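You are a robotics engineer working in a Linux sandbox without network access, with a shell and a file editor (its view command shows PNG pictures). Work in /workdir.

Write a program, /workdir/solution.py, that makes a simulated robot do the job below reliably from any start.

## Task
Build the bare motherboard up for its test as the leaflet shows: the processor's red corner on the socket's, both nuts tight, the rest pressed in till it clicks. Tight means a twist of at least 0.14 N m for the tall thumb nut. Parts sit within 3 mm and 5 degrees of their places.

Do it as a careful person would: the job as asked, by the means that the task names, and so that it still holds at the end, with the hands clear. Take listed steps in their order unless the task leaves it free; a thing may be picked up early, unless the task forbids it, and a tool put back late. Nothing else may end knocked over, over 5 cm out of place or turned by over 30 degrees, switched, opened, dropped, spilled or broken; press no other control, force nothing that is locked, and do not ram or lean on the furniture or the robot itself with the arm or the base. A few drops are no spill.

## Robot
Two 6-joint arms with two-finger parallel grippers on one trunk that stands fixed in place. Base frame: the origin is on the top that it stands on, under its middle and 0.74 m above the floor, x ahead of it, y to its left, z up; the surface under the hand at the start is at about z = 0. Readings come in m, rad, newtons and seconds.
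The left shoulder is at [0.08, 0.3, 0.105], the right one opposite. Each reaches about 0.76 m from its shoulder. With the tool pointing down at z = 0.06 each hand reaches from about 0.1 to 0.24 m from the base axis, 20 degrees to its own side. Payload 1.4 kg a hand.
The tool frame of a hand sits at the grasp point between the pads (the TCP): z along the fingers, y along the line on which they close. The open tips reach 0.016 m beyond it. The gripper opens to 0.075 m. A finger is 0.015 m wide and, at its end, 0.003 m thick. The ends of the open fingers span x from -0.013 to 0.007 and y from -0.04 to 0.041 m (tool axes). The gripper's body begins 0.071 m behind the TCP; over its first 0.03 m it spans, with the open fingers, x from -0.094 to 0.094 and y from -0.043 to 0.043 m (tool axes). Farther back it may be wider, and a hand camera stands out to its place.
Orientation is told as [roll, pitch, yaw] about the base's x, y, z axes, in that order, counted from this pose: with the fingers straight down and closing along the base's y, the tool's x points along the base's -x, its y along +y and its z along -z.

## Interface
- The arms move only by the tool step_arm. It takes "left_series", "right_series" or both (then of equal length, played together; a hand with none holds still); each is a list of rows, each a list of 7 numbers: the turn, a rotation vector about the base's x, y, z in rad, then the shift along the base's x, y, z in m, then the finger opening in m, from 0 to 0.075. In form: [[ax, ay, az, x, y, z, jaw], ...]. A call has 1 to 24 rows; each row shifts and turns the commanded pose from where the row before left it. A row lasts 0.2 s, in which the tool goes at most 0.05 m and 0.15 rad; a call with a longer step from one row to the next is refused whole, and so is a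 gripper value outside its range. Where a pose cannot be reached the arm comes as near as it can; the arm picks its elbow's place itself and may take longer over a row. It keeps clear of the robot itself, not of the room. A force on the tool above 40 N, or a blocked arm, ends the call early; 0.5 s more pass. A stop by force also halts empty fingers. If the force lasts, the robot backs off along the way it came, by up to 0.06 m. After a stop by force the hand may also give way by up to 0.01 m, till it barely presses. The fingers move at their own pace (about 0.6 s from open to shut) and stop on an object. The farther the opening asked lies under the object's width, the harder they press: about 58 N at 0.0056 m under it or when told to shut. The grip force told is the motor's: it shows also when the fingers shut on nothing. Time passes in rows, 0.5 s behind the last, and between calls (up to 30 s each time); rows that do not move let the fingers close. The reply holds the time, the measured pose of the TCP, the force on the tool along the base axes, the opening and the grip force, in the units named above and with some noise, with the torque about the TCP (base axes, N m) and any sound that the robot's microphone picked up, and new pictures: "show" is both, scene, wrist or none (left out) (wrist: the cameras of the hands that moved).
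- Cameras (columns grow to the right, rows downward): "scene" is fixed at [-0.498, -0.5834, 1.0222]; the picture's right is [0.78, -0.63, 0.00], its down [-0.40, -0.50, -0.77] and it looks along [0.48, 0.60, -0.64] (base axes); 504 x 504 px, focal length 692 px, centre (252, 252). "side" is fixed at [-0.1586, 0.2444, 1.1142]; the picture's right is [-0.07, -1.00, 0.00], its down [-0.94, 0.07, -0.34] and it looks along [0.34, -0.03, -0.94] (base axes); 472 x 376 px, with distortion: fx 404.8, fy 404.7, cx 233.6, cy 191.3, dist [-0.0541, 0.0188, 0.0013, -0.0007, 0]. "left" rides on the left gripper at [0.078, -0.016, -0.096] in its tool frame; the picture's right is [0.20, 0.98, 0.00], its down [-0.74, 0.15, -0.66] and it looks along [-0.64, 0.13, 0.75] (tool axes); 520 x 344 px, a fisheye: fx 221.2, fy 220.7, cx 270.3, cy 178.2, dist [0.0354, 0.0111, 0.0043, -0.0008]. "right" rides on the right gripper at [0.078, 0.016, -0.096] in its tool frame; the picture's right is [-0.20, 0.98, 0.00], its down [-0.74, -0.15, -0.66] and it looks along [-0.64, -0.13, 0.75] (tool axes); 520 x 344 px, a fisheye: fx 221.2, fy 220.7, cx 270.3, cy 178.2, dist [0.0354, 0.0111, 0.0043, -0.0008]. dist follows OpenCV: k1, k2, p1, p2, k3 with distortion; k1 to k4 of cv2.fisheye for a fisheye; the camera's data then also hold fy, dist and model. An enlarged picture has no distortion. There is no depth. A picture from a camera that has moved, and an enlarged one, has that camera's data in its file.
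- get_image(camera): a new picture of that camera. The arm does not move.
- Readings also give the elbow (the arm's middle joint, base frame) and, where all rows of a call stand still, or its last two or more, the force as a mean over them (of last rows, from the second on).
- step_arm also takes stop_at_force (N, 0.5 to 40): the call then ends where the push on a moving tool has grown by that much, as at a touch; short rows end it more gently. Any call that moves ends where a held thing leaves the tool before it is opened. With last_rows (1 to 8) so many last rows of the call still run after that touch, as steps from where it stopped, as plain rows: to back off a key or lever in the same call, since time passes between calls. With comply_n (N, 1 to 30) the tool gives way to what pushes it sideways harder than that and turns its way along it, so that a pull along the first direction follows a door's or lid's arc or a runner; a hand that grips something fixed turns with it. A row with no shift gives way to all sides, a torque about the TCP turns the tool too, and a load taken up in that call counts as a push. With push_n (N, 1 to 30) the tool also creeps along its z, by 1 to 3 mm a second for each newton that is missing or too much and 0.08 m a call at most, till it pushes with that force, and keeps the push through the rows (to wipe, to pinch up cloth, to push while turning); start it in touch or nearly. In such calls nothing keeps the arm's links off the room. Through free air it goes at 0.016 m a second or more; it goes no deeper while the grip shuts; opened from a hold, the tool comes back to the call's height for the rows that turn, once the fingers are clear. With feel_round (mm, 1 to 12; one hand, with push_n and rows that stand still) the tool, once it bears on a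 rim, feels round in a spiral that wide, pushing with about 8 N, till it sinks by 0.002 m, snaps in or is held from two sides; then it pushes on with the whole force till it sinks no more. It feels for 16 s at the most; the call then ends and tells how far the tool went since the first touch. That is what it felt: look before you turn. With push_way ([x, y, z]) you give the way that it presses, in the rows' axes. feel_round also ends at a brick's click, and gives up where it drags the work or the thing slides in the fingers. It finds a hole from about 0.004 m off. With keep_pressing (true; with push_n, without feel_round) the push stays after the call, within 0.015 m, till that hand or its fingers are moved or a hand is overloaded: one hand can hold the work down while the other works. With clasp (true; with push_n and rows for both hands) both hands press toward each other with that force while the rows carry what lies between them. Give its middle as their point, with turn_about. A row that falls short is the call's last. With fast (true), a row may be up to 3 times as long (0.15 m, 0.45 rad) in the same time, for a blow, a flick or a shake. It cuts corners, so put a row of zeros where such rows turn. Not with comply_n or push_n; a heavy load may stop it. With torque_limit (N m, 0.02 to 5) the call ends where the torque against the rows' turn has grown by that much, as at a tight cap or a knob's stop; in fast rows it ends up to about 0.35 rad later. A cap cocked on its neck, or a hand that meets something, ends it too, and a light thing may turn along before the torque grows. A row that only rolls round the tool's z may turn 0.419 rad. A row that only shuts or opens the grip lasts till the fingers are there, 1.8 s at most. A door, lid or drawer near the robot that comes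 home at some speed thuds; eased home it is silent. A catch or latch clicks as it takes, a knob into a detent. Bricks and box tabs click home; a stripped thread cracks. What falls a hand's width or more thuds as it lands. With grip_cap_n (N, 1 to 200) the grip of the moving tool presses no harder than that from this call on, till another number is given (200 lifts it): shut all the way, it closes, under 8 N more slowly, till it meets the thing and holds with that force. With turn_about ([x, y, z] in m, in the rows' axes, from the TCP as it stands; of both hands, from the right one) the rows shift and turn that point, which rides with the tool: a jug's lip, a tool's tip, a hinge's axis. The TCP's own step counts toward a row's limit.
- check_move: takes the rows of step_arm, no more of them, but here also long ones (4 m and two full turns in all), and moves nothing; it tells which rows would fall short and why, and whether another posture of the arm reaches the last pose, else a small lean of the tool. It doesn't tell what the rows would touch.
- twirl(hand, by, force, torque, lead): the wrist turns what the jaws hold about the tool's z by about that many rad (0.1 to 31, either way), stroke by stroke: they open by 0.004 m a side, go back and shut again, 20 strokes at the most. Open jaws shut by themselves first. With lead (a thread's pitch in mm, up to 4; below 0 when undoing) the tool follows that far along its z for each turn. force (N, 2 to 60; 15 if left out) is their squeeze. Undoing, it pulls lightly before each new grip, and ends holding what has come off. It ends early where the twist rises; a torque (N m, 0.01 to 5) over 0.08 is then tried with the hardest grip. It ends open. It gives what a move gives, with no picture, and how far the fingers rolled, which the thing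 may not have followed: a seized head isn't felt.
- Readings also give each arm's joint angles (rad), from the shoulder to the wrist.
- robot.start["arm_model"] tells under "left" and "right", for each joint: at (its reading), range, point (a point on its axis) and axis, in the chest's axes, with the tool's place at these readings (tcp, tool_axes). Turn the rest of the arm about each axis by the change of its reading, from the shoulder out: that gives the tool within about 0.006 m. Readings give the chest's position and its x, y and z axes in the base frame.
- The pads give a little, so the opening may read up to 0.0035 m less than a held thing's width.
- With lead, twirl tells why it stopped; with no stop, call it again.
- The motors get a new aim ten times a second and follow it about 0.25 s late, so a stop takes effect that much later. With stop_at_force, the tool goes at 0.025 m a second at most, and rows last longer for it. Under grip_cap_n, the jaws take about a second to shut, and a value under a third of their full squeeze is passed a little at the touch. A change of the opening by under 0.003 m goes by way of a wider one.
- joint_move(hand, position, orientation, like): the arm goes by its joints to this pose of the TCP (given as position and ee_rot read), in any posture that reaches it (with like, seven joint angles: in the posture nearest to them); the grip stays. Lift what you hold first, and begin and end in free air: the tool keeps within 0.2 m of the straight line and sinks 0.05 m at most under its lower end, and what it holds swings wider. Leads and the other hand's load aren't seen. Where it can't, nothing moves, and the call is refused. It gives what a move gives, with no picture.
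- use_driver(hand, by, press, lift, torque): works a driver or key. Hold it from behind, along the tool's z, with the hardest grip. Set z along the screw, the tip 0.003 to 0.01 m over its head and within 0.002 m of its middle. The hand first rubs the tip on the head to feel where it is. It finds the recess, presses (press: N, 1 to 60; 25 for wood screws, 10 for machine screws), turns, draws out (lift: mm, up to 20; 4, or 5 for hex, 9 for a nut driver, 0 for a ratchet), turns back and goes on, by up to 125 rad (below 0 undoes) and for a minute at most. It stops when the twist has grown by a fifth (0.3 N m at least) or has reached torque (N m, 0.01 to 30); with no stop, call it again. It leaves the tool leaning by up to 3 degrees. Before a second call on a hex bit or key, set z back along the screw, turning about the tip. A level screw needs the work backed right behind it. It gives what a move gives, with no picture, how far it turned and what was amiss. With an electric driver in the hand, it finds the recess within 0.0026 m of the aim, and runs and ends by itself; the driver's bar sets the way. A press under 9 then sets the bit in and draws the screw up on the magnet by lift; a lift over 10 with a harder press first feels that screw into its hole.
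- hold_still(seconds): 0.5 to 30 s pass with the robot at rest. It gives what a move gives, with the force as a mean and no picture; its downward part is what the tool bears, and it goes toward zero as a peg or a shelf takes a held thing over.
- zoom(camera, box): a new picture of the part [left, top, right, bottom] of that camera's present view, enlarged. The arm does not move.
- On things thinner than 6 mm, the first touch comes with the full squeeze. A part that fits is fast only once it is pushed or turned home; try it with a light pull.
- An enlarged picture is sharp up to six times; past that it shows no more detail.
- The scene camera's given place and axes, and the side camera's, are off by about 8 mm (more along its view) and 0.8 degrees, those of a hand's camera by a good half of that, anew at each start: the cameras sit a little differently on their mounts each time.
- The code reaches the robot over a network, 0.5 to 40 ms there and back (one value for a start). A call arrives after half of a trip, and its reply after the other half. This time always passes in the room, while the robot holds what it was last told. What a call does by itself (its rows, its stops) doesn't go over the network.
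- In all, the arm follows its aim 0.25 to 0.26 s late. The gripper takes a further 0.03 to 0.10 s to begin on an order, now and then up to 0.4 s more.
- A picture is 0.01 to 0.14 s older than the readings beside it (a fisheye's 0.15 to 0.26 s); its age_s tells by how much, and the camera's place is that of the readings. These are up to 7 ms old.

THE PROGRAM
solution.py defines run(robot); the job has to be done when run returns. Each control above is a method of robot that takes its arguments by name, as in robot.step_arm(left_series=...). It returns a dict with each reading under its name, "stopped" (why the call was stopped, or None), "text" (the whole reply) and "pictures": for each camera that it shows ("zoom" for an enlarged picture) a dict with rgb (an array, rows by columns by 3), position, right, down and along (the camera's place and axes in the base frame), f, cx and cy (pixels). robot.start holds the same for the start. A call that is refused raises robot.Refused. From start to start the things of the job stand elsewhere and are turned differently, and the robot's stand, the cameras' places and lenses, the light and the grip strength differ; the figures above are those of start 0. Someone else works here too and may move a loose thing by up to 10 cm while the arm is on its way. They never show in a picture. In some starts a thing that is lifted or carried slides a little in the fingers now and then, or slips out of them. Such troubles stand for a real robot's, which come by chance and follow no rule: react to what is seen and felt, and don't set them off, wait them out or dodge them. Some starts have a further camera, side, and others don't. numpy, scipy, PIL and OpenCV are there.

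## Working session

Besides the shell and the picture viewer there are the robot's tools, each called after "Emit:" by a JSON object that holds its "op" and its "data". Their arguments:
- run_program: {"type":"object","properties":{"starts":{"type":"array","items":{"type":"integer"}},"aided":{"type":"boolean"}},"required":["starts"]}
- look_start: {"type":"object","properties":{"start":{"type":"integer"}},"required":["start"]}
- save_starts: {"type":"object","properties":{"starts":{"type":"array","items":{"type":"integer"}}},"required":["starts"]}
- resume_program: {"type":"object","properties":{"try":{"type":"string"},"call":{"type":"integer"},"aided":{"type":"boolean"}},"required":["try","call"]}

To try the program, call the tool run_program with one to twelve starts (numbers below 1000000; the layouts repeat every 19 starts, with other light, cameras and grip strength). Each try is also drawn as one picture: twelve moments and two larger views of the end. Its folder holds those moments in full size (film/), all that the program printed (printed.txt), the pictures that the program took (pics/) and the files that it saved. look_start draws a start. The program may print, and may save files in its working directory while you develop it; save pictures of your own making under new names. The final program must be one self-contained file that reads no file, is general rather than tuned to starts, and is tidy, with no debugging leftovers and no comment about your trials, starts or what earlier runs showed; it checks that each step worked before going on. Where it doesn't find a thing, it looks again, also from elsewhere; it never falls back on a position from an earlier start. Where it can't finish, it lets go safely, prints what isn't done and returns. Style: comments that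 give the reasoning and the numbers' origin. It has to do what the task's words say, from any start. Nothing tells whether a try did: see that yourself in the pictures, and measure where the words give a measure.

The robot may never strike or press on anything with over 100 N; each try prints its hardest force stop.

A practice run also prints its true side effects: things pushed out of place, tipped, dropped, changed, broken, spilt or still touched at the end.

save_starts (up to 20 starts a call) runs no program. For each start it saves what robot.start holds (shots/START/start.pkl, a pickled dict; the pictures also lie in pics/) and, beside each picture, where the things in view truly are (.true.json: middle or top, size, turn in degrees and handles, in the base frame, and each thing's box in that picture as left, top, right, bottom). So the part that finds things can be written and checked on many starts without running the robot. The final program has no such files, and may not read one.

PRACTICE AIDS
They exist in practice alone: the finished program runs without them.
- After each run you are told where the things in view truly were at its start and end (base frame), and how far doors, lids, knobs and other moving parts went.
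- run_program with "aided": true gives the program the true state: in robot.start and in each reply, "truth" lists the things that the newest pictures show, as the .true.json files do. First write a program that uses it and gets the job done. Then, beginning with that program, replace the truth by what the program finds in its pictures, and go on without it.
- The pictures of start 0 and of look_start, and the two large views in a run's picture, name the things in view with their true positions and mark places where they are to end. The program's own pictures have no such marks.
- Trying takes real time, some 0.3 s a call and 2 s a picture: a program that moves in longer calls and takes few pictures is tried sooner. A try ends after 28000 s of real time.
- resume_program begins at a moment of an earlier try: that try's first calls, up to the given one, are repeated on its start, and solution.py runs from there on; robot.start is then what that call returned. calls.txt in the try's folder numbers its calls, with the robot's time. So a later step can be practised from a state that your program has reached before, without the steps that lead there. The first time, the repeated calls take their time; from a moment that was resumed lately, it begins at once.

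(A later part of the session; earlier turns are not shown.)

```bash
cd /workdir/src; cat k_bench.py l_plan.py
```

```text
from j_arm import *


# ---------------------------------------------------------------------------------------------
# The bench: the robot, and what is known of the things on the table
# ---------------------------------------------------------------------------------------------

class Thing:
    """One part: its pose and that pose's covariance, where known. `shunned` is an added cost of
    each arm's grips that went wrong, `tries` how often it was tried since it was laid in the open,
    and `pressed` whether it has been felt or heard to go home."""

    def __init__(self, kind):
        self.kind, self.shape, self.name = kind, kind.shape, kind.name
        self.pose = self.doubt = None
        self.shunned, self.tries, self.pressed = np.zeros((2, 1)), 0, False

    @property
    def middle(self):
        return apply(self.pose, self.shape.middle)

    def points(self, reach=0.0):
        return around(apply(self.pose, self.shape.edge_points[:40]), reach)


class Bench:
    """`base` is the robot's base frame in the world, `clicks` how many have been heard so far, and
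    `unseen` the room that the arms keep out of while a part may be anywhere."""

    def __init__(self, robot):
        self.robot, self.random = robot, np.random.default_rng(0)
        self.arms = [Arm(self, side) for side in ('left', 'right')]
        self.things = [Thing(kind) for kind in KINDS for _ in kind.seats]
        self.base, self.still, self.clicks = np.eye(4), True, 0
        self.unseen = [(UNSEEN, np.eye(4))]
        self.log = getattr(robot, 'log', None)  # DEV

    def other(self, arm):
        return self.arms[arm is self.arms[0]]

    def holder(self, thing):
        return next((arm for arm in self.arms if arm.load is thing), None)

    def call(self, control, **arguments):
        reply = getattr(self.robot, control)(**arguments)
        for arm in self.arms:
            arm.note(reply)
            if arm.load:
                arm.load.pose = arm.tool @ arm.hold
        self.still = control == 'hold_still'
        self.clicks += bool(re.search('heard:.*(snap|click)', reply['text']))
        return reply

    def wait(self):
        """A hand's picture is a quarter of a second old, so the arm must have stood that long."""
        if not self.still:
            self.call('hold_still', seconds=0.5)

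    def zoom(self, camera, first, last):
        """The enlarged picture between two corners, in pixels from the camera's centre."""
        lens = self.robot.start['pictures'][camera]
        centre, size = np.array([lens['cx'], lens['cy']]), np.array(lens['rgb'].shape[1::-1])
        half = np.clip((last - first) / 2, size[0] / 16, size / 2)
        middle = np.clip(centre + (first + last) / 2, half, size - half)
        box = [int(edge) for edge in np.r_[middle - half, middle + half]]
        return self.robot.zoom(camera=camera, box=box)['pictures']['zoom']

    def bodies(self, *without):
        """The (shape, pose) of everything known, but for these things, and these arms with their loads."""
        without += tuple(arm.load for arm in self.arms if arm in without)
        bodies = STATION + [(MAST, self.base)]
        for arm in self.arms:
            bodies.append((FOOT, self.base @ pose(arm.linkage.foot)))
            bodies += [] if arm in without else arm.bodies(arm.q)
        return bodies + [(thing.shape, thing.pose) for thing in self.things
                         if thing.pose is not None and thing not in without]

    def find_board(self):
        """Sets the world frame roughly, by the colours in the first picture that shows the board."""
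        best = np.eye(4), 0.0
        for camera in (None, 'scene', 'left', 'right'):
            picture = self.zoom(camera, -170, 170) if camera else self.robot.start['pictures']['scene']
            best = max(best, board_by_colour(View(picture, camera_pose(picture), None)), key=lambda find: find[1])
            if best[1] > 0.35:
                break
        if best[1] < 0.15:
            raise Trouble('no camera shows the board')
        self.base = inv(best[0])
        for arm in self.arms:
            arm.calibration.told_base = self.base
            arm.tool = arm.calibration.tool(arm.q)

    def calibrate(self, arm):
        """Looks at the board from one side after another, till the arm's errors are known."""
        corners, eyes, sights = BOARD.edge_points[:60], [], arm.calibration.sights
        self.other(arm).park()
        for _ in range(18):
            q = arm.viewpoint(corners, 0.23, eyes)[0]
            if q is None:
                continue
            arm.travel(q)
            view = arm.view(corners if sights else around(corners, 0.05))
            eyes.append(view.eye)
            found = anchor(view, 40 if len(sights) > 2 else 300)
            if not found and not sights:
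                rough = board_by_colour(view)[0]
                view.camera = inv(rough) @ view.camera
                found = norm(rough[:3, 3]) < 0.1 and anchor(view, 300)
            self.log('sight', arm.side, found, view=view, thing=(BOARD, np.eye(4)))
            if found:
                arm.learn_from(view)
            if len(sights) >= 10:
                return
        raise Trouble('the %s hand does not see the board well' % arm.side)

    def place_stand(self):
        """The readings are true in the first postures, so the hands' places then give the stand's."""
        read, true = (np.array([getattr(arm, model).tool(arm.first_q)[:3, 3] * [1, 1, 0] for arm in self.arms])
                      for model in ('linkage', 'calibration'))
        a, b = read[0] - read[1], true[0] - true[1]
        turn = rot(Z * np.arctan2(np.cross(a, b)[2], a @ b))
        self.base = pose(true.mean(0) - turn @ read.mean(0), turn)

    def places(self, arm):
        """Points over the free table that are nearer to this arm than to the other."""
        places = np.array(list(itertools.product(np.arange(-270, 241, 30), np.arange(-420, 461, 30), [20]))) * MM
        fixed = [body for body in self.bodies(*self.arms) if body[0] in (SURROUNDINGS, MAST, FOOT)]
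        places = places[clearance(places[:, None], 0.0, fixed) > 0]
        places[covers(BOARD, places), 2] += PCB_TOP * MM
        own, other = (norm(places - apply(self.base, a.linkage.foot)) for a in (arm, self.other(arm)))
        return places[own < other]

    def survey(self, arm, places):
        """Views in which each of these places shows from two sides, at a millimetre a pixel."""
        wanted, views, shown = np.ones(len(places)), [], []
        patches = norm(places[:, None] - places) < 0.13
        while (patches @ wanted).max(initial=0) > 3:
            gains = patches @ wanted
            patch = patches[np.argmax(np.sqrt(gains) - 10 * norm(places - arm.tool[:3, 3]) - 99 * (gains <= 3))]
            patch = patch & (wanted > 0.1 * wanted[patch].max())
            earlier = [view.eye for view, mask in zip(views, shown) if mask[patch].mean() > 0.3]
            self.other(arm).park()
            q = arm.viewpoint(places[patch], 0.27, earlier)[0]
            wanted[patch] *= 0.6
            if q is None:
                continue
            arm.travel(q)
            view = arm.view(around(places[patch], 0.08))
            mask = (view.holds(view.pixels(places), 20) & ~view.blocked(places)
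                    & (norm(places - view.eye) < 1.3 * MM * view.f))
            wanted[mask] *= np.where(patch, 0.33, 0.2)[mask]
            views.append(view)
            shown.append(mask)
            self.log('survey', arm.side, patch.sum(), mask.sum(), view.f, view=view)
        return views

    def search(self, things, middle=np.zeros(3), reach=np.inf):
        """Surveys the table this far round a point, and seeks these things in the views."""
        for arm in self.arms:
            arm.park()
        for thing in things:
            thing.pose = None
        self.unseen, evidence = [(UNSEEN, np.eye(4))], []
        for arm in self.arms:
            places = self.places(arm)
            evidence += map(Evidence, self.survey(arm, places[norm((places - middle)[:, :2]) < reach]))
        self.unseen = []

        def accept(thing, sighting, least):
            self.log('found', thing.name, sighting.quality, sighting.merit, at=(thing, sighting.pose))
            if sighting.quality > least:
                thing.pose, thing.doubt = sighting.pose, sighting.doubt
                for each in evidence:
                    each.pass_over(thing.shape, thing.pose)

        for thing in things:
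            for place in thing.kind.holders:
                if thing.pose is None and all(norm(frame[:3, 3] - place) > 0.01 for _, frame in self.bodies()):
                    accept(thing, best_of(sight(evidence, thing.shape, guess, spread(0.02, 0.7 * MM))
                                          for guess in pose(place) @ SPINS[::2]), 0.6)
        # A small part can look like a bit of a large one, and the white button like many things.
        for thing in sorted(things, key=lambda thing: (thing.kind is BUTTON, -looks(thing.shape)[3].mean())):
            if thing.pose is None and evidence:
                accept(thing, seek(evidence, thing.kind, self.random), 0.5)

    def close_views(self, thing):
        """Close views of a thing, from one side after another: first two, then three, then four."""
        evidence = []
        for _ in range(4):
            eyes = [each.view.eye for each in evidence]
            choices = [arm.viewpoint(thing.points(), 0.12 + thing.shape.radius, eyes, [thing], 45 * DEG) + (arm,)
                       for arm in self.arms]
            q, _, arm = min(choices, key=lambda choice: choice[1])
            if q is None:
                continue
            self.other(arm).park()
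            arm.travel(q)
            view = arm.view(around(thing.middle, 1.2 * thing.shape.radius + 20 * MM), thing)
            if covers(BOARD, thing.middle):
                wide = arm.view(around(thing.middle, 0.09))
                if anchor(wide):
                    view.camera, view.doubt = wide.camera, wide.doubt
            evidence.append(Evidence(view))
            if len(evidence) > 1:
                yield evidence

    def inspect(self, thing):
        """Measures a loose thing from near by. Tells whether it is there."""
        sighting, evidence = Sighting(), []
        for evidence in self.close_views(thing):
            sighting = seek(evidence, thing.kind, self.random, thing.pose)
            if not 0.45 < sighting.quality < 0.75:
                break
        for each in evidence:  # DEV
            self.log('inspect', thing.name, sighting.quality, sighting.merit, at=(thing, sighting.pose), view=each.view)
        if sighting.quality > 0.55:
            thing.pose, thing.doubt = sighting.pose, sighting.doubt
        return sighting.quality > 0.55

    def locate(self, thing):
        """Finds a loose thing where it was, or as far off as someone may have moved it, or anywhere."""
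        last = None if thing.pose is None else thing.middle
        if last is not None and self.inspect(thing):
            return
        for area in ([] if last is None else [(last, 0.15)]) + [(), ()]:
            self.search([thing], *area)
            if thing.pose is not None and self.inspect(thing):
                return
        raise Trouble('it is nowhere to be seen')
from k_bench import *


# ---------------------------------------------------------------------------------------------
# Planning the grips that take a part from where it lies to its seat. Costs stand for risk: about
# 0.5 for a good grip, about 1 for a millimetre of clearance, 2.5 for a change of grip.
# ---------------------------------------------------------------------------------------------

STANDOFF = 30 * MM  # a hand comes and goes this far along its fingers
SLACK = 5 * MM      # and is opened this much wider than its grip
HOVER = 15 * MM     # a part comes and goes this far above where it meets its socket
REGRIP = 2.5


def backed(tool, by=STANDOFF):
    return tool @ pose(-by * Z)


def gap_cost(gap):
    return np.where(gap > -0.2 * MM, 1.5 / (np.maximum(gap / MM, -0.2) + 0.5), np.inf)


def posture_costs(arm, tools):
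    """The postures for these tool poses, and a cost that grows near a joint's end or the guard."""
    q, room = arm.calibration.posture(tools)
    guard = guard_gap(arm.linkage, q)
    costs = 0.05 / np.maximum(room, 0.04) + np.exp(-guard / (12 * MM))
    return q, np.where((room > 0.04) & (guard > -15 * MM), costs, np.inf)


def visit(tool, lift):
    """The tool's poses as it comes to a grip and lifts the part."""
    return np.stack([backed(tool, share * STANDOFF) for share in (1, 0.6, 0.3, 0)] + [shifted(tool, lift * Z)], -3)


def reach_costs(bench, thing, frame, lift=STANDOFF):
    """For each arm and grip, the cost of getting the hand to the part at this pose, and both away."""
    tools, widths, _ = thing.kind.grips
    costs = np.full((2, len(tools)), np.inf)
    downward = np.flatnonzero((frame @ tools)[:, 2, 2] < -0.4)
    at = frame @ tools[downward]
    for arm, row in zip(bench.arms, costs):
        q, strain = posture_costs(arm, visit(at, lift))
        within = np.isfinite(strain).all(1)
        if within.any():
            grips = downward[within]
            bodies = bench.bodies(thing, *bench.arms) + bench.other(arm).bodies(arm.RESTING)
            gaps = arm.clearance(q[within], widths[grips, None] + SLACK, bodies, 8 * MM).min(1)
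            row[grips] = gap_cost(gaps) + strain[within].max(1) + 1 + at[within, 2, 2]
    return costs


@lru_cache(None)
def sharing_costs(kind):
    """For each two grips, the cost of having both hands on the part at once."""
    tools, widths, _ = kind.grips
    centres = hand_centres(tools, widths + SLACK)
    # Only the fingers are placed to the millimetre; the rest of the hands keep farther apart.
    radii = HAND_RADII + np.clip(-0.15 * HAND_BALLS[:, 2], 0, 12 * MM)
    gaps = np.full((len(tools),) * 2, -1.0)
    for k, (tool, width) in enumerate(zip(tools, widths)):
        apart = np.flatnonzero(tools[:k, :3, 2] @ tool[:3, 2] < 0.55)
        if len(apart):
            gaps[k, apart] = clearance(centres[apart], radii, hand_bodies(tool, width + SLACK), 8 * MM)
    return 2 * gap_cost(np.maximum(gaps, gaps.T) - 0.5 * MM)


def meeting_pose(bench, thing, grips):
    """A pose of the part in the air at which the left and the right hand can take these grips."""
    tools, widths, _ = thing.kind.grips
    random, count = bench.random, 4000
    places = apply(bench.base, random.uniform((0.17, -0.1, 0.13), (0.38, 0.1, 0.33), (count, 3)))
    frames = pose(places, Rotation.random(count, random).as_matrix()) @ pose(-thing.shape.middle)
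    strain = np.zeros(count)
    for arm, grip in zip(bench.arms, grips):
        for by in (0, 1.5 * STANDOFF):
            strain = np.maximum(strain, posture_costs(arm, backed(frames @ tools[grip], by))[1])
            frames, strain = frames[strain < 0.4], strain[strain < 0.4]
    bodies = bench.bodies(thing, *bench.arms)
    for frame in frames[np.argsort(strain)[:30]]:
        if all(arm.clearance(arm.posture(backed(frame @ tools[grip], by)), widths[grip], bodies, 25 * MM) >= 25 * MM
               for arm, grip in zip(bench.arms, grips) for by in (0, 1.5 * STANDOFF)):
            return frame
    return None


def room_around(bench, thing, frames):
    """How far the part would lie, at these poses, from other things and from the mat's edge."""
    points = apply(frames, thing.shape.edge_points[:30])
    outside = (np.abs(points - MAT.middle) - MAT.half)[..., :2].max(-1)
    bodies = [body for body in bench.bodies(thing, *bench.arms) if body[0] not in (MAT, TABLE)]
    return np.minimum(clearance(points, 0.0, bodies, 30 * MM), np.maximum(outside.min(-1), -outside.max(-1)))


def resting_poses(bench, thing):
    """Where the part may be stood upright for a new grip: between the arms, or in front of one."""
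    spots = np.array(list(itertools.product(np.arange(-220, 130, 15), np.arange(-310, 311, 15), [0]))) * MM
    spots[:, 2] = ground(spots)
    spots = spots[room_around(bench, thing, pose(spots)[:, None] @ SPINS).min(1) > 15 * MM]
    if not thing.kind.stands or not len(spots):
        return []
    wanted = apply(bench.base, np.array([(0.22, 0, 0), (0.25, 0.15, 0), (0.25, -0.15, 0)]))
    return [pose(spot) @ spin for spot in spots[np.unique(norm(spots - wanted[:, None]).argmin(1))] for spin in SPINS]


def lying_pose(arm, sides=SIDES):
    """An open, handy place for the load as it is held: upright if it stands, else on a broad side."""
    bench, thing, random, count = arm.bench, arm.load, arm.bench.random, 6000
    foot = apply(bench.base, arm.linkage.foot) * [1, 1, 0]
    places = random.uniform((-0.22, -0.33, 0), (0.15, 0.43, 0), (count, 3))
    frames = pose(places, rot(np.outer(random.uniform(0, 2 * np.pi, count), Z))) @ random.choice(sides, count)
    frames = grounded(thing.shape, frames @ pose(-thing.shape.middle), True)
    # Where the fingers reach below the part, it has that far to fall.
    hand = hand_centres(frames @ inv(arm.hold), arm.width + SLACK)
    fall = np.maximum((ground(hand) + HAND_RADII + 0.5 * MM - hand[..., 2]).max(1), 0)
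    frames = shifted(frames, fall[:, None] * Z)
    q, strain = posture_costs(arm, visit(frames @ inv(arm.hold), STANDOFF))
    height = apply(frames, thing.shape.middle)[:, 2] - ground(places)
    costs = (3 * strain.max(1) + fall / (2 * MM) + height / (8 * MM) - 2 * thing.kind.stands * frames[:, 2, 2]
             + ((norm(places - foot) - 0.26) / 0.12) ** 2 + 10 * gap_cost(room_around(bench, thing, frames) - 5 * MM))
    bodies = [body for body in bench.bodies(arm) if body[0] not in (MAT, TABLE)]
    for k in np.argsort(costs)[:np.isfinite(costs).sum()]:
        if arm.clearance(q[k], arm.width + SLACK, bodies, 8 * MM, True).min() >= 8 * MM:
            bench.log('lay', costs[k], frames[k, :3, 3] / MM, fall[k] / MM)
            return frames[k]
    raise Trouble('there is no room to put it down')


def rough_grip(bench, thing):
    """A grip that will do to lift a part out of an awkward place: an arm, the tool's pose in the
    part's axes and an opening. Listed grips are thrown askew, and the best are bred further."""
    tools, widths, own = thing.kind.grips
    random, count, best = bench.random, 3000, (np.inf,)
    # The turns and shifts of the tool, and how much more or less than 10 mm it is opened too wide.
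    most = np.array([0.5, 0.2, 0.45, 14 * MM, 1 * MM, 5 * MM, 7 * MM])
    depths = np.arange(3, 15, 1.5)
    probes = np.array([(0, -way * inward, 16 - depth)
                       for way in (1, -1) for inward in (0.5, 3) for depth in depths]) * MM
    for arm, shunned in zip(bench.arms, thing.shunned):
        bodies = bench.bodies(*bench.arms) + bench.other(arm).bodies(arm.RESTING)
        grips = random.choice(np.argsort((thing.pose @ tools)[:, 2, 2])[:len(tools) // 3], count)
        skews = random.uniform(-1, 1, (count, 7))
        for size in (0.4, 0.25, 0.15, 0):
            at = tools[grips] @ nudged(PAD, (skews * most)[:, :6]) @ inv(PAD)
            spans = widths[grips] / dot(at[:, :3, 1], tools[grips, :3, 1])
            openings = np.minimum(spans + 10 * MM + skews[:, 6] * most[6], WIDEST)
            points = apply(at, probes - spans[:, None, None] * np.sign(probes) * Y / 2).reshape(-1, 3)
            bitten = thing.shape.gaps(points, np.full(len(points), 1 * MM), 0.0).reshape(count, 2, 2, -1) < 0
            bite = (bitten * depths).max((2, 3)).min(1)
            q, strain = posture_costs(arm, visit(thing.pose @ at, STANDOFF))
            costs = (own + shunned)[grips] + strain.max(1) + 6 / (bite + 0.001) + skews[:, 0] ** 2 + skews[:, 2] ** 2
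            kept = np.flatnonzero(costs < 100)[:500]
            if not len(kept):
                break
            gaps = arm.clearance(q[kept, :4], openings[kept, None], bodies, 5 * MM).min(1)
            costs = costs[kept] + gap_cost(np.maximum(gaps, 0)) + 3 * np.maximum(-gaps / MM, 0)
            order = np.argsort(costs)
            if gaps[order[0]] > -0.5 * MM and costs.min() < best[0]:
                best = costs.min(), arm, at[kept[order[0]]], openings[kept[order[0]]]
                note = grips[kept[order[0]]], gaps[order[0]] / MM, bite[kept[order[0]]], skews[kept[order[0]]], strain[kept[order[0]]].max()  # DEV
            parents = random.choice(kept[order[:25]], count)
            grips, skews = grips[parents], np.clip(skews[parents] + size * random.normal(size=(count, 7)), -1, 1)
    if len(best) == 1:
        raise Trouble('no hand gets at it')
    bench.log('rough', best[0], best[1].side, *note)
    return best[1:]


Step = namedtuple('Step', 'how arm grip pose')


def plan_grips(bench, thing, seat):
    """The cheapest chain of steps that ends in the seat, if any, each with the part's pose in it.

    It begins with the grip of the hand that holds the part, if one does."""
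    kind, holder = thing.kind, bench.holder(thing)
    tools, _, own = kind.grips
    own = own + thing.shunned
    if holder:
        first = np.full(own.shape, np.inf)
        shift, turn = gap_between(tools, inv(holder.hold))
        first[bench.arms.index(holder), np.argmin(shift + 0.03 * turn)] = 0
    else:
        first = reach_costs(bench, thing, thing.pose)
    goals, lift = shifted(seat @ kind.turns, kind.drop * Z), kind.entry - kind.drop + HOVER
    lasts = np.array([reach_costs(bench, thing, goal, lift) for goal in goals])
    # A part goes in best from straight above its middle.
    lasts += 3 * (1 + tools[:, 2, 2]) + norm((tools @ PAD)[:, :2, 3]) / 0.04
    rests, resting, sharing = None, np.full((1, *own.shape), np.inf), np.full((len(tools),) * 2, np.inf)
    meetings = {}

    def allowed(costs, side, grip, frame, lift=STANDOFF):
        """Asks the robot about a grip, and strikes it from the costs if it is refused."""
        arm = bench.arms[side]
        q = arm.calibration.posture(visit(frame @ tools[grip], lift))[0]
        if guard_gap(arm.linkage, q).min() < 40 * MM and not arm.allows([arm.RESTING, *q]):
            bench.log('refused', arm.side, grip, guard_gap(arm.linkage, q).min() / MM)
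            costs[side, grip] = np.inf
        return np.isfinite(costs[side, grip])

    for _ in range(150):
        if rests is None and (first + own + lasts.min(0)).min() > 2 * REGRIP:
            rests, sharing = resting_poses(bench, thing), sharing_costs(kind).copy()
            resting = np.array([reach_costs(bench, thing, rest) for rest in rests] + [resting[0]])
        # ahead[k] is the cost from each grip on, with k changes of grip at the most.
        ahead = [own + lasts.min(0)]
        for _ in range(3):
            handed = np.array([(sharing + ahead[-1][1]).min(1), (sharing.T + ahead[-1][0]).min(1)])
            rested = (resting + (resting + ahead[-1]).min((1, 2), keepdims=True)).min(0)
            ahead.append(np.minimum(ahead[0], own + REGRIP + np.minimum(handed, rested)))
        total = first + ahead.pop()
        if not np.isfinite(total.min()):
            break
        side, grip = np.unravel_index(np.argmin(total), total.shape)
        chain = [] if holder else [Step('pick', bench.arms[side], grip, thing.pose)]
        sound = holder or allowed(first, side, grip, thing.pose)
        while ahead and sound:
            later = ahead.pop()
            handed = (sharing.T if side else sharing)[grip] + later[1 - side]
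            rested = resting[:, side, grip, None, None] + resting + later
            if lasts[:, side, grip].min() <= REGRIP + min(handed.min(), rested.min()):
                break
            if rested.min() < handed.min():
                rest, *taken = np.unravel_index(np.argmin(rested), rested.shape)
                sound = all(allowed(resting[rest], *each, rests[rest]) for each in ((side, grip), taken))
                side, grip = taken
                chain.append(Step('rest', bench.arms[side], grip, rests[rest]))
                continue
            pair = (np.argmin(handed), grip) if side else (grip, np.argmin(handed))
            if pair not in meetings:
                meetings[pair] = meeting_pose(bench, thing, pair)
            sound = meetings[pair] is not None
            if not sound:
                left, right = (gap_between(tools, tools[k])[1] < 0.1 for k in pair)
                sharing[np.ix_(left, right)] = np.inf
            side, grip = 1 - side, pair[1 - side]
            chain.append(Step('hand', bench.arms[side], grip, meetings[pair]))
        turn = np.argmin(lasts[:, side, grip])
        if sound and allowed(lasts[turn], side, grip, goals[turn], lift):
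            bench.log('plan', thing.name, total.min(), [(s.how, s.arm.side, int(s.grip)) for s in chain])
            return chain + [Step('seat', bench.arms[side], grip, seat @ kind.turns[turn])]
    bench.log('NO PLAN', np.isfinite(first).sum(1), np.isfinite(lasts.min(0)).sum(1))
    return []
```

```bash
cd /workdir/src; cat m_handle.py n_nuts.py o_job.py
```

```text
from l_plan import *


# ---------------------------------------------------------------------------------------------
# Handling a part
# ---------------------------------------------------------------------------------------------

# How far a part may have turned (rad) and shifted (mm) along the tool's axes: if it sits as it was
# taken, if it has slid, and if it has swung. The pads centre it and keep it flat between them.
HOLD_DOUBTS = np.array([[(0.01, 0.015, 0.005), (0.8, 0.25, 0.6)], [(0.03, 0.15, 0.01), (4, 0.3, 4)],
                        [(0.05, 0.5, 0.03), (7, 0.5, 7)]])


def holds_load(arm):
    return arm.opening > max(min(arm.width - 1 * MM, 0.8 * arm.width), 0.2 * MM)


def check_hold(arm):
    """Measures how the load sits in the fingers."""
    thing = arm.load
    arm.bench.wait()
    if not holds_load(arm):
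        raise Trouble('it has slipped out of the fingers')
    view = arm.view(thing.points(10 * MM), thing)
    guess, pads, fits = arm.tool @ arm.grasp, (arm.tool @ PAD)[:3, 3], []
    for turn, shift in HOLD_DOUBTS:
        doubt = carried(carried(spread(turn, shift * MM), turn=arm.tool[:3, :3]), guess[:3, 3] - pads)
        fits.append(fit_edges(view, thing.shape, guess, doubt, 300 if fits else 30))
    slid = np.argmax([quality - 0.06 * k for k, (_, _, quality) in enumerate(fits)])
    frame, _, quality = fits[slid]
    arm.bench.log('hold', thing.name, [f[2] for f in fits], step_between(arm.grasp, inv(arm.tool) @ frame) / MM, at=(thing, frame), view=view)
    if quality < 0.35:
        raise Trouble('it does not sit in the fingers as it should')
    thing.pose, arm.hold = frame, inv(arm.tool) @ frame
    arm.grasp = arm.hold if slid else arm.grasp


def overlap(shape, tool):
    """How far a hand must back off from a grip till its fingers are past the part."""
    x, _, z = apply(inv(tool), shape.edge_points).T
    return np.max(np.interp(x / MM, (-55, -9, 10, 40), (-43, 16, 16, -43)) * MM - z)


def best_opening(arm, tool, width):
    """The opening that best shares the room between a part of this width and its neighbours."""
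    openings = np.minimum(width + np.arange(3, 12) * MM, WIDEST)
    gaps = [clearance(hand_centres(tool, openings), HAND_RADII, [body]) for body in arm.bench.bodies(arm)]
    return openings[np.argmin(np.exp(-np.array(gaps) / MM).sum(0))]


def close_on(arm, thing, tool, width):
    """Comes to a pose in the thing's axes, looks at it once more on the way, and shuts the fingers.
    Gives the pose in which they did shut."""
    arm.jaw = best_opening(arm, thing.pose @ tool, width)
    arm.travel(arm.posture(backed(thing.pose @ tool)))
    view = arm.view(thing.points(10 * MM), thing)
    doubt = thing.doubt + carried(view.doubt, thing.pose[:3, 3] - view.eye) + spread(0.01, 0.3 * MM)
    seen, _, quality = fit_edges(view, thing.shape, thing.pose, doubt, 100)
    arm.bench.log('take', thing.name, quality, step_between(thing.pose, seen) / MM, (arm.jaw - width) / MM, at=(thing, seen), view=view)
    if quality < 0.45:
        raise Trouble('it is not where it was seen')
    if not (arm.settle(backed(seen @ tool, min(overlap(thing.shape, tool) + 6 * MM, STANDOFF)), 1.2, 1.2, 0.015)
            and arm.settle(seen @ tool, 0.9, 0.6, 0.015)):
        raise Trouble('something keeps the fingers from it')
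    reached = inv(seen) @ arm.tool
    arm.set_jaw(0, grip_cap_n=200)
    arm.bench.log('shut', arm.opening / MM, width / MM, step_between(tool, reached) / MM)
    return reached


def take(arm, thing, grip):
    tool, width = thing.kind.grips[0][grip], thing.kind.grips[1][grip]
    # Shutting centres the part and squares it to the pads; the rest of the miss stays.
    miss = step_between(PAD, inv(tool) @ close_on(arm, thing, tool, width) @ PAD) * [1, 1, 0, 1, 0, 1]
    # The pads give by about a millimetre.
    if abs(arm.opening + 1 * MM - width) > 3 * MM or arm.opening < 0.2 * MM:
        raise Trouble('the fingers did not shut on it')
    arm.load, arm.width = thing, arm.opening
    arm.hold = arm.grasp = PAD @ inv(tool @ nudged(PAD, miss))


def let_go(arm):
    arm.load = None
    arm.set_jaw(arm.opening + SLACK + 1 * MM)
    arm.glide(backed(arm.tool), 8 * MM)


def pick(arm, thing, grip):
    arm.bench.other(arm).park()
    take(arm, thing, grip)
    arm.shift(STANDOFF * Z, 6 * MM)
    check_hold(arm)


def set_down(arm, frame):
    thing = arm.load
    arm.travel(arm.posture(shifted(frame, STANDOFF * Z) @ inv(arm.hold)))
    arm.settle(shifted(frame, 3 * MM * Z) @ inv(arm.hold), 2, 1, 0.02)
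    arm.shift(-3.5 * MM * Z, 2 * MM)
    let_go(arm)
    thing.pose, thing.doubt = frame, spread(0.03, 2 * MM)


def lay_open(bench, thing):
    """Lays a part down in an open place, out of the hand or from where it lies."""
    arm, sides = bench.holder(thing), SIDES
    if not arm:
        arm, tool, opening = rough_grip(bench, thing)
        bench.other(arm).park()
        arm.hold = arm.grasp = inv(close_on(arm, thing, tool, opening - SLACK))
        arm.load, arm.width, sides = thing, arm.opening, [pose(turn=thing.pose[:3, :3])]
        arm.shift(STANDOFF * Z, 6 * MM)
    set_down(arm, lying_pose(arm, sides))


def hand_over(taker, thing, grip, frame):
    giver = taker.bench.other(taker)
    giver.travel(giver.posture(frame @ inv(giver.hold)))
    check_hold(giver)
    camera = giver.tool @ giver.calibration.eye
    thing.doubt = (carried(giver.calibration.camera_covariance(giver.q, giver.came), thing.pose[:3, 3] - camera[:3, 3])
                   + spread(0.01, 1 * MM))
    take(taker, thing, grip)
    let_go(giver)
    giver.park()
    check_hold(taker)


def hover(arm, goal):
    """Brings the load over its seat. Gives the seat's pose as this arm has it there."""
    thing, above = arm.load, shifted(goal, (arm.load.kind.entry + HOVER) * Z)
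    arm.travel(arm.posture(above @ inv(arm.hold)))
    view = arm.view(around(goal[:3, 3], 0.09))
    if anchor(view):
        board = arm.learn_from(view)  # DEV
        arm.bench.log('board', step_between(goal, board @ goal) / MM)
        goal = board @ goal  # DEV: goal = arm.learn_from(view) @ goal
    check_hold(arm)
    lowest = arm.posture(shifted(goal, thing.kind.drop * Z) @ inv(arm.hold))
    if arm.clearance(lowest, arm.opening, arm.bench.bodies(arm)) < -1.5 * MM:
        raise Trouble('as it is held, the fingers would not let it down')
    return goal


def press_home(arm, goal):
    """Lowers the load from just over its seat and presses ever harder. Tells whether it went home."""
    bench, thing, kind, clicks = arm.bench, arm.load, arm.load.kind, arm.bench.clicks

    def height():
        return thing.pose[2, 3] - goal[2, 3]

    def upright():
        return shifted(goal, max(height(), -2 * MM) * Z) @ inv(arm.hold)

    def home():
        return bench.clicks > clicks if kind.clicks else height() - kind.drop < min(kind.entry / 2, 2.5 * MM)

    arm.shift(-min(kind.entry + 4 * MM, 9 * MM) * Z, 2.5 * MM)
    bench.log('down', step_between(goal, thing.pose) / MM)
    if 5 * MM < height() < kind.entry - 3 * MM:  # it is on the studs
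        arm.shift((kind.drop - height()) * Z, 2.5 * MM)
        # A hole can catch on a stud's shoulder. A push to each side in turn slides it off.
        for way in (X, Y, -X, -Y, 0):
            arm.slide(arm.leaning(shifted(goal, kind.drop * Z) @ inv(arm.hold), arm.hold[:3, 3], 3 * way - Z), 5 * MM)
            bench.log('wiggle', step_between(goal, thing.pose) / MM, at=(thing, thing.pose))
    # The latches take up to 14 N. A part that bears on the rim is not pressed as hard.
    for force in (3, 6, 10, 15, 20) if kind.clicks else (2, 5):
        if home() and (kind.clicks or kind.drop or force > 2) or (force > 10 and height() > kind.entry - 1.2 * MM):
            break
        arm.slide(arm.leaning(upright(), arm.hold[:3, 3], -force * Z), 4 * MM, rest=1)
        bench.log('push', force, step_between(goal, thing.pose) / MM, np.array(bench.robot.last[arm.side + '_force']))
    done = home()
    arm.glide(upright() if done else arm.tool, 4 * MM)
    return done or bench.clicks > clicks


def insert(arm, goal):
    """Puts the load in its seat. If it stays on the rim, it is tried a little farther aside each time."""
    share, way = sunflower(8)
    for aside in np.r_[[(0, 0)], 1.7 * MM * np.sqrt(share) * way]:
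        aim = shifted(hover(arm, goal), np.r_[aside, 0])
        for above, sideways, upright in ((7, 1, 3), (2.3, 0.45, 1.1)):
            arm.settle(shifted(aim, (arm.load.kind.entry + above * MM) * Z) @ inv(arm.hold),
                       sideways, upright, 0.008, arm.hold[:3, 3])
        arm.bench.log('hover', aside / MM, step_between(aim, arm.load.pose) / MM)
        if press_home(arm, aim):
            return let_go(arm)
        arm.shift((aim[2, 3] + arm.load.kind.entry + HOVER - arm.load.pose[2, 3]) * Z, 5 * MM)
    raise Trouble('it does not go into its seat')


def sits(kind, frame, goal):
    """Whether every corner of a part at this pose is down and where it belongs."""
    # What has clicked is down; what lies on a rim is too high by its entry.
    highest = 3 * MM if kind.clicks else min(0.6 * kind.entry, 2.5 * MM)
    off = apply(frame @ kind.turns, kind.shape.corners) - apply(goal, kind.shape.corners)
    return ((off[..., 2] < highest) & (norm(off[..., :2]) < 3 * MM)).all(1).any()


def check_seat(bench, thing, goal):
    """Looks at a part that has been let go in its seat; at one with a front and a back, both ways round."""
    kind, thing.pose = thing.kind, goal
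    guesses = goal @ (SPINS[::2] if len(kind.turns) == 1 else SPINS[:1])
    for evidence in bench.close_views(thing):
        seen = best_of(sight(evidence, kind.shape, guess, spread(turn, shift * MM))
                       for guess in guesses for turn, shift in ((0.01, 0.4), (0.03, 1))[:2 - kind.clicks])
        bench.log('seated?', thing.name, seen.quality, seen.quality and step_between(goal, seen.pose) / MM, at=(thing, seen.pose), view=evidence[-1].view)
        if seen.quality > 0.45 and sits(kind, seen.pose, goal):
            thing.pose, thing.doubt = seen.pose, seen.doubt
            return
    raise Trouble('it is not in its seat')


def install(bench, thing, seat):
    """Takes a part to its seat from wherever it is. If no grips lead there, or too many tries have
    gone wrong, it is first laid in the open."""
    for _ in range(4):
        holder = bench.holder(thing)
        if not holder:
            bench.locate(thing)
        if thing.pressed and sits(thing.kind, thing.pose, seat):
            return
        thing.pressed, thing.tries = False, thing.tries + 1
        chain = plan_grips(bench, thing, seat) if thing.tries < (3 if holder else 5) else []
        if chain:
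            return follow(bench, thing, chain)
        thing.tries = 0
        lay_open(bench, thing)
    raise Trouble('no grip takes it to its seat')


def follow(bench, thing, chain):
    """Does a chain of steps. If one goes wrong, grips like its own are shunned from then on."""
    tools = thing.kind.grips[0]
    for how, arm, grip, frame in chain:
        try:
            if how == 'rest':
                set_down(bench.holder(thing), frame)
            if how == 'hand':
                hand_over(arm, thing, grip, frame)
            elif how == 'seat':
                insert(arm, frame)
                thing.pressed = True
                check_seat(bench, thing, frame)
            else:
                pick(arm, thing, grip)
        except Trouble:
            shift, turn = gap_between(tools, tools[grip])
            alike = np.exp(-(shift / (10 * MM)) ** 2 - (turn / 0.4) ** 2)
            thing.shunned = thing.shunned + np.outer([each is arm for each in bench.arms], alike)
            raise


def recover(bench):
    """After trouble, empty hands draw back and park, and a hand with a load lifts it clear."""
    bench.wait()
    for arm in bench.arms:
        if arm.load and not holds_load(arm):
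            thing, arm.load = arm.load, None
            thing.pose = grounded(thing.shape, thing.pose[None], True)[0]
    for arm in sorted(bench.arms, key=lambda arm: bool(arm.load)):
        if not arm.load and arm.jaw == 0:
            arm.set_jaw(arm.opening + SLACK)
        if arm.clearance(arm.q, arm.opening, bench.bodies(arm), loaded=True) < 8 * MM:
            arm.shift(20 * MM * (Z if arm.load else -arm.tool[:3, 2]), 5 * MM)
        if not arm.load:
            arm.park()
from m_handle import *


# ---------------------------------------------------------------------------------------------
# Turning the thumb nuts
# ---------------------------------------------------------------------------------------------

PITCH = 0.7 * MM     # of the M4 studs
BAR_TOP = 46.3 * MM  # where a nut meets the cooler's bar
# The twist is read with some 0.06 N m of the wrist's friction in it, and 0.03 N m of noise. At this
# reading the nut bears the 0.14 N m that is asked for, and half as much again.
TIGHT = 0.28


def over_nut(nut, yaws, rise=0.0):
    """Tool poses with the fingertips 7 mm down the nut's head, but above the cooler's rim."""
    tips = max(nut.pose[2, 3] + 30 * MM, 75.5 * MM)
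    return pose([*nut.pose[:2, 3], tips + TIP + rise], rot(np.outer(yaws, Z)) @ np.diag([-1.0, 1, -1]))


def longest_stroke(bench, nut):
    """The arm that can turn the nut farthest at a time, and the clockwise yaws of its stroke."""
    yaws, strokes = np.arange(0, -4 * np.pi, -1 / 16), []
    for arm in bench.arms:
        q, room = arm.calibration.posture(np.array([over_nut(nut, yaws, rise) for rise in (0, 12 * MM)]))
        free = ((room > 0.04) & (guard_gap(arm.linkage, q) > 25 * MM) & (np.abs(q[..., 5]) < 1.8)).all(0)
        strokes += [(arm, run[1:]) for run in np.split(yaws, np.flatnonzero(~free))]
    arm, yaws = max(strokes, key=lambda stroke: len(stroke[1]))
    if len(yaws) < 6:
        raise Trouble('no hand can turn it')
    return arm, yaws


def stroke(arm, nut, yaws, firmly):
    """Grips the nut, turns it and goes back. A light grip slips before it can do harm; a firm one
    turns step by step and stops once the nut is tight. Gives the angle and the highest twist."""
    def aims(rise):
        return arm.linkage.tool(arm.calibration.posture(over_nut(nut, yaws, rise))[0])

    arm.bench.other(arm).park()
    arm.jaw = 26 * MM
    arm.travel(arm.posture(over_nut(nut, yaws, 12 * MM)[0]))
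    if not all(arm.settle(over_nut(nut, yaws, rise)[0], 1.3, 1.2, 0.02) for rise in (10 * MM, 0)):
        raise Trouble('something keeps the fingers from it')
    arm.set_jaw(0, grip_cap_n=200 if firmly else 10)
    turning, k, twists = aims(-1.5 * MM), 0, [0.0]  # a little low, so that the thread bites
    while k < len(yaws) - 1 and twists[-1] < TIGHT:
        snug = twists[-1] > 0.6 * TIGHT or k < 2
        end = min(k + (1 if snug else 3) if firmly else len(yaws), len(yaws) - 1)
        arm.play(turning[end:k:-2][::-1])
        twist = arm.twist
        if twist > 0.8 * TIGHT:
            arm.bench.wait()  # the nut creeps on for a moment, and a second reading evens out the noise
        k, twists = end, twists + [(twist + arm.twist) / 2]
    arm.bench.log('stroke', firmly, k, (np.array(twists[1:]) * 100).astype(int), arm.opening / MM, at=(nut, nut.pose))
    arm.glide(arm.tool)
    arm.set_jaw(26 * MM)
    arm.shift(12 * MM * Z)
    arm.play(aims(12 * MM)[k::-2])
    angle = yaws[0] - yaws[k]
    nut.pose[2, 3] = max(nut.pose[2, 3] - angle / (2 * np.pi) * PITCH, BAR_TOP)
    return angle, max(twists)


def start_nut(bench, nut, seat):
    """Sets a nut on its stud, which then tells its place better than any picture."""
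    install(bench, nut, seat)
    nut.pose = seat.copy()


def run_down(bench, nut):
    """Spins a nut down to just short of the bar: tight on one side alone, it would tip the cooler."""
    arm, yaws = longest_stroke(bench, nut)
    while nut.pose[2, 3] > BAR_TOP + 1.2 * MM:
        stroke(arm, nut, yaws, False)


def tighten(bench, nuts):
    """The nuts take turns, a stroke each, which keeps the cooler level. As each may ease the other,
    this goes on till both are tight at once, or have long been so nearly tight that the pads slip."""
    strokes, total, firm = [longest_stroke(bench, nut) for nut in nuts], 0.0, [0, 0]
    for k in itertools.cycle((1, 0)):
        angle, twist = stroke(strokes[k][0], nuts[k], strokes[k][1], True)
        total += angle
        firm[k] = firm[k] + (3 if twist >= TIGHT and angle < 1 else 1) if twist > 0.8 * TIGHT else 0
        if min(firm) >= 3:
            return
        if total > 120:  # rad: more than both whole threads
            raise Trouble('a nut does not get tight')
from n_nuts import *


# ---------------------------------------------------------------------------------------------
# The job
# ---------------------------------------------------------------------------------------------

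def get_ready(bench):
    """Raises the hands, and finds the board, the arms' errors and the parts."""
    for arm in bench.arms[::-1]:
        arm.slide(nudged(arm.linkage.tool(arm.first_q), (0, -0.35, 0, 0, 0, 0.11)), 30 * MM)
    bench.find_board()
    for arm in bench.arms:
        for swing in (0, 0.6, -0.6):  # the fingers may not stand out against what lies behind them
            arm.travel(arm.RESTING + (0, 0, 0, 0, swing, 0))
            if arm.find_fingers():
                break


def find_parts(bench):
    bench.place_stand()
    for _ in range(2):
        missing = [thing for thing in bench.things if thing.pose is None]
        if missing:
            bench.search(missing)


def check_cooler(bench, cooler, nuts):
    """Tight nuts must also be down on the bar, and the cooler still in its seat."""
    for thing in nuts + [cooler]:
        check_seat(bench, thing, thing.pose)


def fit_fan(bench, fan, cooler):
    """The fan sits in the cooler, wherever the nuts have drawn that."""
    place = min(COOLER.seats[0] @ COOLER.turns, key=lambda place: gap_between(place, cooler.pose)[1])
    install(bench, fan, cooler.pose @ inv(place) @ FAN.seats[0])


def steps(bench):
    """The leaflet's steps in their order: what each is called, and a function with its arguments."""
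    def of(kind):
        return [thing for thing in bench.things if thing.kind is kind]

    yield 'finding the board', get_ready
    for arm in bench.arms:
        yield 'calibrating the %s arm' % arm.side, Bench.calibrate, arm
    yield 'finding the parts', find_parts
    for kind in KINDS:
        for thing, seat in zip(of(kind), kind.seats):
            if kind is NUT:
                yield 'setting a nut on', start_nut, thing, seat
                yield 'running the nut down', run_down, thing
            elif kind is FAN:
                yield 'fitting the fan', fit_fan, thing, *of(COOLER)
            else:
                yield 'fitting the ' + kind.name, install, thing, seat
        if kind is NUT:
            yield 'tightening the nuts', tighten, of(NUT)
            yield 'checking the cooler', check_cooler, *of(COOLER), of(NUT)


def persist(bench, name, action, *arguments):
    """Does a step, and after trouble begins it anew. Tells whether it was done."""
    for attempt in range(10):
        try:
            if attempt:
                recover(bench)
            action(bench, *arguments)
            return True
        except (Trouble, bench.robot.Refused) as trouble:
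            bench.log('TROUBLE', name, trouble)
            print('%s: %s' % (name, trouble))
    return False


def clear_hands(bench):
    for arm in bench.arms:
        if arm.load:
            set_down(arm, lying_pose(arm))
    recover(bench)


def run(robot):
    bench = Bench(robot)
    left = list(itertools.dropwhile(lambda step: persist(bench, *step), steps(bench)))
    left += [] if persist(bench, 'clearing the hands', clear_hands) else [('clearing the hands',)]
    print('Not done: ' + ', '.join(step[0] for step in left) if left else 'The board is built up.')
```

```bash
cd /workdir; cat dev/exp4.py; cat dev/rec.py; ls runs | tr '\n' ' '; cat runs/014_start33/printed.txt | head -40
```

```text
import os; os.environ['OMP_NUM_THREADS']='1'
from rec import *
from m_handle import *
def mapping(robot,b,a):
    rng=np.random.default_rng(len(a.side)); L=a.linkage; out=[]
    b.arms[1].slide(shifted(b.arms[1].aim,.03*Z))
    for x in b.arms: x.follow([Arm.RESTING])
    q0=L.solve(a.aim)[0]; t0=time.time()
    while len(out)<N and time.time()-t0<600:
        ang=rng.uniform(-1.5,1.5); r=rng.uniform(.03,.16); mast=rng.random()<.25
        p=np.r_[(np.zeros(2) if mast else L.foot[:2])+r*np.array([np.cos(ang),np.sin(ang)]),rng.uniform(.02,.15)]
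        T=pose(p,rot(rng.normal(size=3)*[.35,.35,0])@rot(Z*rng.uniform(-3.2,3.2))@np.diag([-1.,1,-1])); q,ok=L.solve(T)
        if not ok or L.room(q)<.03: continue
        jaw=rng.choice([.02,.06]); n=1
        Ts=np.concatenate([[a.aim],L.tool(np.linspace(q0,q,5)[1:])])
        rows=[[*map(float,s),float(jaw)] for s in step_between(Ts[:-1],Ts[1:])]
        try: r=robot._r.check_move(**{a.side+'_series':rows})
        except robot.Refused as e: continue
        out.append((q,jaw,r['text'].split('\ntruth')[0][:400]))
    pickle.dump((a.side,out),open('map.pkl','wb'))
N=1500
def run(robot):
    st=int(os.getcwd().split('start')[-1].split('_')[0]); robot=Rec(robot); b=Bench(robot); b.log=robot.log; L,R=b.arms; pics=[]
    if st in (11,13): return mapping(robot,b,b.arms[st==13])
    def pic(tag):
        b.wait(); im=cv2.resize(robot.zoom(camera='right',box=[120,30,400,310])['pictures']['zoom']['rgb'],(260,260)); cv2.putText(im,tag,(2,250),0,.6,(255,255,0),2); pics.append(im)
        b.log(tag,R.read[:3,3]/MM,robot.last['right_force'],[np.array(t['centre'])/MM for t in getattr(robot,'truth',[]) if 'shirt' in t['name']]); cv2.imwrite('strip.png',np.hstack(pics)[...,::-1])
    A=R.aim; tip=pose((0,-.039,0)); o=.075
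    def at(turn,shift): return nudged(A@tip,np.r_[turn,shift])@inv(tip)
    def shake(row,n=4):
        row=np.array(row,float); b.call('step_arm',right_series=[[*map(float,s*row),o] for s in (1,-1)*n],fast=True)
    if st==4:
        R.slide(at([0,-.5,0],[-.04,0,.19]),.04); pic('19')
        R.slide(at([0,-.75,0],[-.04,0,.27]),.04); pic('27')
        R.slide(at([0,-1,0],[-.04,0,.35]),.04); pic('35')
        shake([0,0,0,0,0,-.1]); pic('shake')
        R.slide(at([0,-.3,0],[0,0,.08]),.03); pic('back')
    if st==14:
        R.slide(at([0,-.4,0],[0,0,.13]),.04); shake([0,0,0,0,0,-.1]); pic('z')
        shake([0,0,0,0,.07,0]); pic('y'); shake([0,0,0,-.07,0,0]); pic('x'); shake([0,0,.44,0,0,0]); pic('roll')
    if st==15:
        R.slide(at([0,0,0],[0,0,.045]),.04); R.slide(at([0,0,1.8],[-.03,0,.045]),.04); pic('tw+')
        R.slide(at([0,0,0],[-.03,0,.045]),.04); R.slide(at([0,0,-1.8],[-.03,0,.045]),.04); pic('tw-'); R.slide(at([0,0,0],[0,0,.045]),.04); R.slide(at([0,-.4,0],[0,0,.13]),.04); pic('up')
        for k in range(2): R.set_jaw(0); R.set_jaw(o)
        pic('shut')
    if st==23:
        R.slide(at([0,-1.3,0],[0.03,0,.02]),.04); R.slide(at([0,-1.3,0],[0.03,0,.14]),.04); pic('y-')
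        R.slide(at([0,-1.3,0],[-.1,0,.14]),.04); pic('back'); R.slide(at([0,0,0],[0,0,.04]),.04)
        R.slide(at([0,.5,0],[-.06,0,.02]),.04); R.slide(at([0,0,0],[.07,0,.02]),.04);  pic('y+')
    if st==34:
        R.slide(at([1.1,0,0],[0,0,.03]),.04); R.slide(at([1.1,0,0],[0,0,.14]),.04); pic('x+'); R.slide(at([0,0,0],[0,0,.04]),.04)
        R.slide(at([-1.1,0,0],[0,0,.03]),.04); R.slide(at([-1.1,0,0],[0,0,.14]),.04); pic('x-'); R.slide(at([0,0,0],[0,0,.04]),.04)
        R.slide(at([0,0,0],[0,0,-.075]),.03); R.slide(at([0,-.4,0],[0,0,.13]),.04); pic('dip')
    if st==33:
        R.slide(at([0,-.4,0],[0,0,.12]),.04); p=apply(R.read,np.array([0,-.039,.016]))+[-.02,.005,-.035]; d=p-L.linkage.foot
        Ts=pose(p,rot(Z*np.arctan2(d[1],d[0]))@rot(np.outer(-np.arange(.6,1.7,.05),Y))@np.diag([-1.,1,-1])); q,ok=L.linkage.solve(Ts); k=np.argmax(ok*L.linkage.room(q)); T=Ts[k]; b.log(k,q[k],ok[k],L.linkage.room(q[k]))
        L.follow([Arm.RESTING,np.r_[q[k,0],Arm.RESTING[1:3],.5,0,0],L.linkage.solve(backed(T,.15))[0]]); L.slide(T,.03); pic('at'); L.set_jaw(0)
        for k in range(5):
            try: R.slide(nudged(R.aim,[0,-.06,0,0,0,.025]),.0125)
            except Trouble as e: b.log(e); pic('stop'); break
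            pic('pull%d'%k)
        L.slide(shifted(L.aim,-.08*Z),.03); L.set_jaw(o); L.slide(backed(shifted(L.aim,.05*Z),.15),.03); pic('end')
"""dev harness: logging robot wrapper + checkpoints"""
import sys,os,pickle,time,glob,traceback; sys.path.insert(0,'/workdir/src'); sys.path.insert(0,'/workdir/dev')
import numpy as np, cv2
np.set_printoptions(precision=1,suppress=True,linewidth=170)
SKIP=('time_s','left_','right_','chest ','left joints allow','right joints allow','truth','stops so far')
class Rec:
    def __init__(s,robot): s._r=robot; s.start=robot.start; s.Refused=robot.Refused; s.n=0; s.f=open('log.txt','w',buffering=1); s.t=0; s.last=robot.start; s.nv=0; s.t0=time.time(); os.makedirs('v',exist_ok=True); s.all=open('replies.pkl','wb')
    def __getattr__(s,name):
        fn=getattr(s._r,name)
        def call(**kw):
            if 'watch' in vars(s): s.watch()
            try: r=fn(**kw)
            except s.Refused as e: s.log('REFUSED',name,e); raise
            s.n+=1
            if 'time_s' in r: s.t=r['time_s']; s.last=r
            if 'truth' in r and r['truth']: s.truth=r['truth']
            pickle.dump((name,kw,{k:v for k,v in r.items() if k!='pictures'}),s.all); s.all.flush()
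            extra=[l for l in (r.get('text') or '').split('\n') if l and not l.startswith(SKIP)] if name not in('zoom','get_image') and 'every row is in reach' not in r['text'] else []
            if extra or r.get('stopped'): s.log('  >',name,{k:v for k,v in kw.items() if 'series' not in k},' | '.join(extra))
            return r
        return call
    def log(s,*a,view=None,thing=None,at=None):
        if at is not None and at[1] is not None:
            from tposes import NAMES
            th,F=at; thing=(th.shape,F); m=F[:3,:3]@th.shape.middle+F[:3,3]
            c=[(m-np.array(t['centre'])+s.origin)*1e3 for t in getattr(s,'truth',[]) if NAMES.get(t['name']) is th.kind]
            a=a+(('err',min(c,key=np.linalg.norm)) if c and a[0]!='found' else ('at',(m*1e3).astype(int)))
        if view is not None:
            s.nv+=1; a=a+('v%d'%s.nv,)
            im=((view.rgb/255)**.7*255).astype(np.uint8)
            if thing is not None:
                for u in view.edges_of(thing[0],thing[1],400)[1]:
                    u=np.round(u).astype(int); im[u[1]:u[1]+2,u[0]:u[0]+2]=(255,0,255)
            cv2.imwrite('v/%d.jpg'%s.nv,im[...,::-1],[1,90]); dump((view,thing),'v/%d.pkl'%s.nv)
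        print('#%d t%.0f c%.0f'%(s.n,s.t,time.process_time()),*[round(float(x),2) if isinstance(x,(float,np.floating)) else ([round(float(y),2) for y in x] if isinstance(x,list) and x and isinstance(x[0],float) else x) for x in a],file=s.f)
def _named():
    m=sys.modules.get('f_parts'); d={}
    for k,v in vars(m).items():
        if type(v).__name__ in('Shape','Kind') and k.isupper():
            d[k]=v
            if type(v).__name__=='Kind': d[k+'.shape']=v.shape
    return d
class P(pickle.Pickler):
    def persistent_id(s,o):
        if isinstance(o,Rec): return 'robot'
        if getattr(o,'__func__',None) is Rec.log: return 'log'
        if type(o).__name__=='View': return ('view',dict(rgb=o.rgb,f=o.f,cx=o.centre[0]+.5,cy=o.centre[1]+.5),o.camera,o.doubt,o.blockers)
        if id(o) in s.ids: return s.ids[id(o)]
        if type(o).__name__=='Shape' and len(o.solids)==4 and abs(o.corners[:,2].max()-.016)<1e-9: return ('fingers',round((o.solids[0].corners[0,1]*1e3+.16)*4)/2)
def dump(o,path):
    with open(path,'wb') as f: p=P(f); p.ids={id(v):k for k,v in _named().items()}; p.dump(o)
class U(pickle.Unpickler):
    def persistent_load(s,k):
        if k=='robot': return s.robot
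        if k=='log': return s.robot.log if s.robot else (lambda *a,**k:print(*a))
        if k[0]=='view': import h_edges; return h_edges.View(*k[1:])
        if k[0]=='fingers': return sys.modules['f_parts'].finger_shape(k[1])
        return _named()[k]
def undump(path,robot=None):
    import f_parts
    with open(path,'rb') as f: u=U(f); u.robot=robot; return u.load()
def rundir(a):
    x,y=a.split('_'); return (glob.glob('/workdir/runs/%03d_*start%s'%(int(x),y))+glob.glob('/workdir/runs/%03d_*start%s_*'%(int(x),y)))[0]
def replies(a):
    out=[]
    with open(rundir(a)+'/replies.pkl','rb') as f:
        while True:
            try: out.append(pickle.load(f))
            except EOFError: return out
def logged(a,pattern):
    import re
    d=rundir(a)
    for l in open(d+'/log.txt'):
        m=re.search(r' v(\d+)$',l)
        if m and re.search(pattern,l): yield (l,)+tuple(undump(d+'/v/%s.pkl'%m[1]))
002_start0 003_start0 003_start1 003_start2 003_start3 004_start0 004_start1 004_start12 004_start16 004_start2 004_start3 005_start11 005_start13 005_start26 005_start4 005_start7 005_start9 006_start14 006_start15 006_start23 006_start26 006_start33 006_start4 006_start42 006_start7 006_start80 007_start11 007_start9 008_start13 008_start17 008_start6 008_start9 009_start0 009_start1 009_start10 009_start11 009_start12 009_start13 009_start2 009_start3 009_start5 009_start6 009_start7 009_start8 010_start8 011_start8 012_start8 013_start8 014_start11 014_start13 014_start14 014_start15 014_start23 014_start33 014_start34 014_start4 015_start5 015_start6 016_start0 016_start12 016_start16 016_start7 Traceback (most recent call last):
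  File "<frozen runpy>", line 203, in _run_module_as_main
  File "<frozen runpy>", line 88, in _run_code
  File "/workdir/dev/exp4.py", line 62, in run
    L.slide(shifted(L.aim,-.08*Z),.03); L.set_jaw(o); L.slide(backed(shifted(L.aim,.05*Z),.15),.03); pic('end')
    ~~~~~~~^^^^^^^^^^^^^^^^^^^^^^^^^^^
  File "/workdir/src/j_arm.py", line 116, in slide
    self.play([*nudged(self.aim, np.outer(np.arange(count) + 1, step / count))] + [aim] * rest)
    ~~~~~~~~~^^^^^^^^^^^^^^^^^^^^^^^^^^^^^^^^^^^^^^^^^^^^^^^^^^^^^^^^^^^^^^^^^^^^^^^^^^^^^^^^^^
  File "/workdir/src/j_arm.py", line 83, in play
    raise Trouble(reply['stopped'])
j_arm.Trouble: stopped in row 3 (left hand): the arm was blocked; the commanded pose is now the measured one
```

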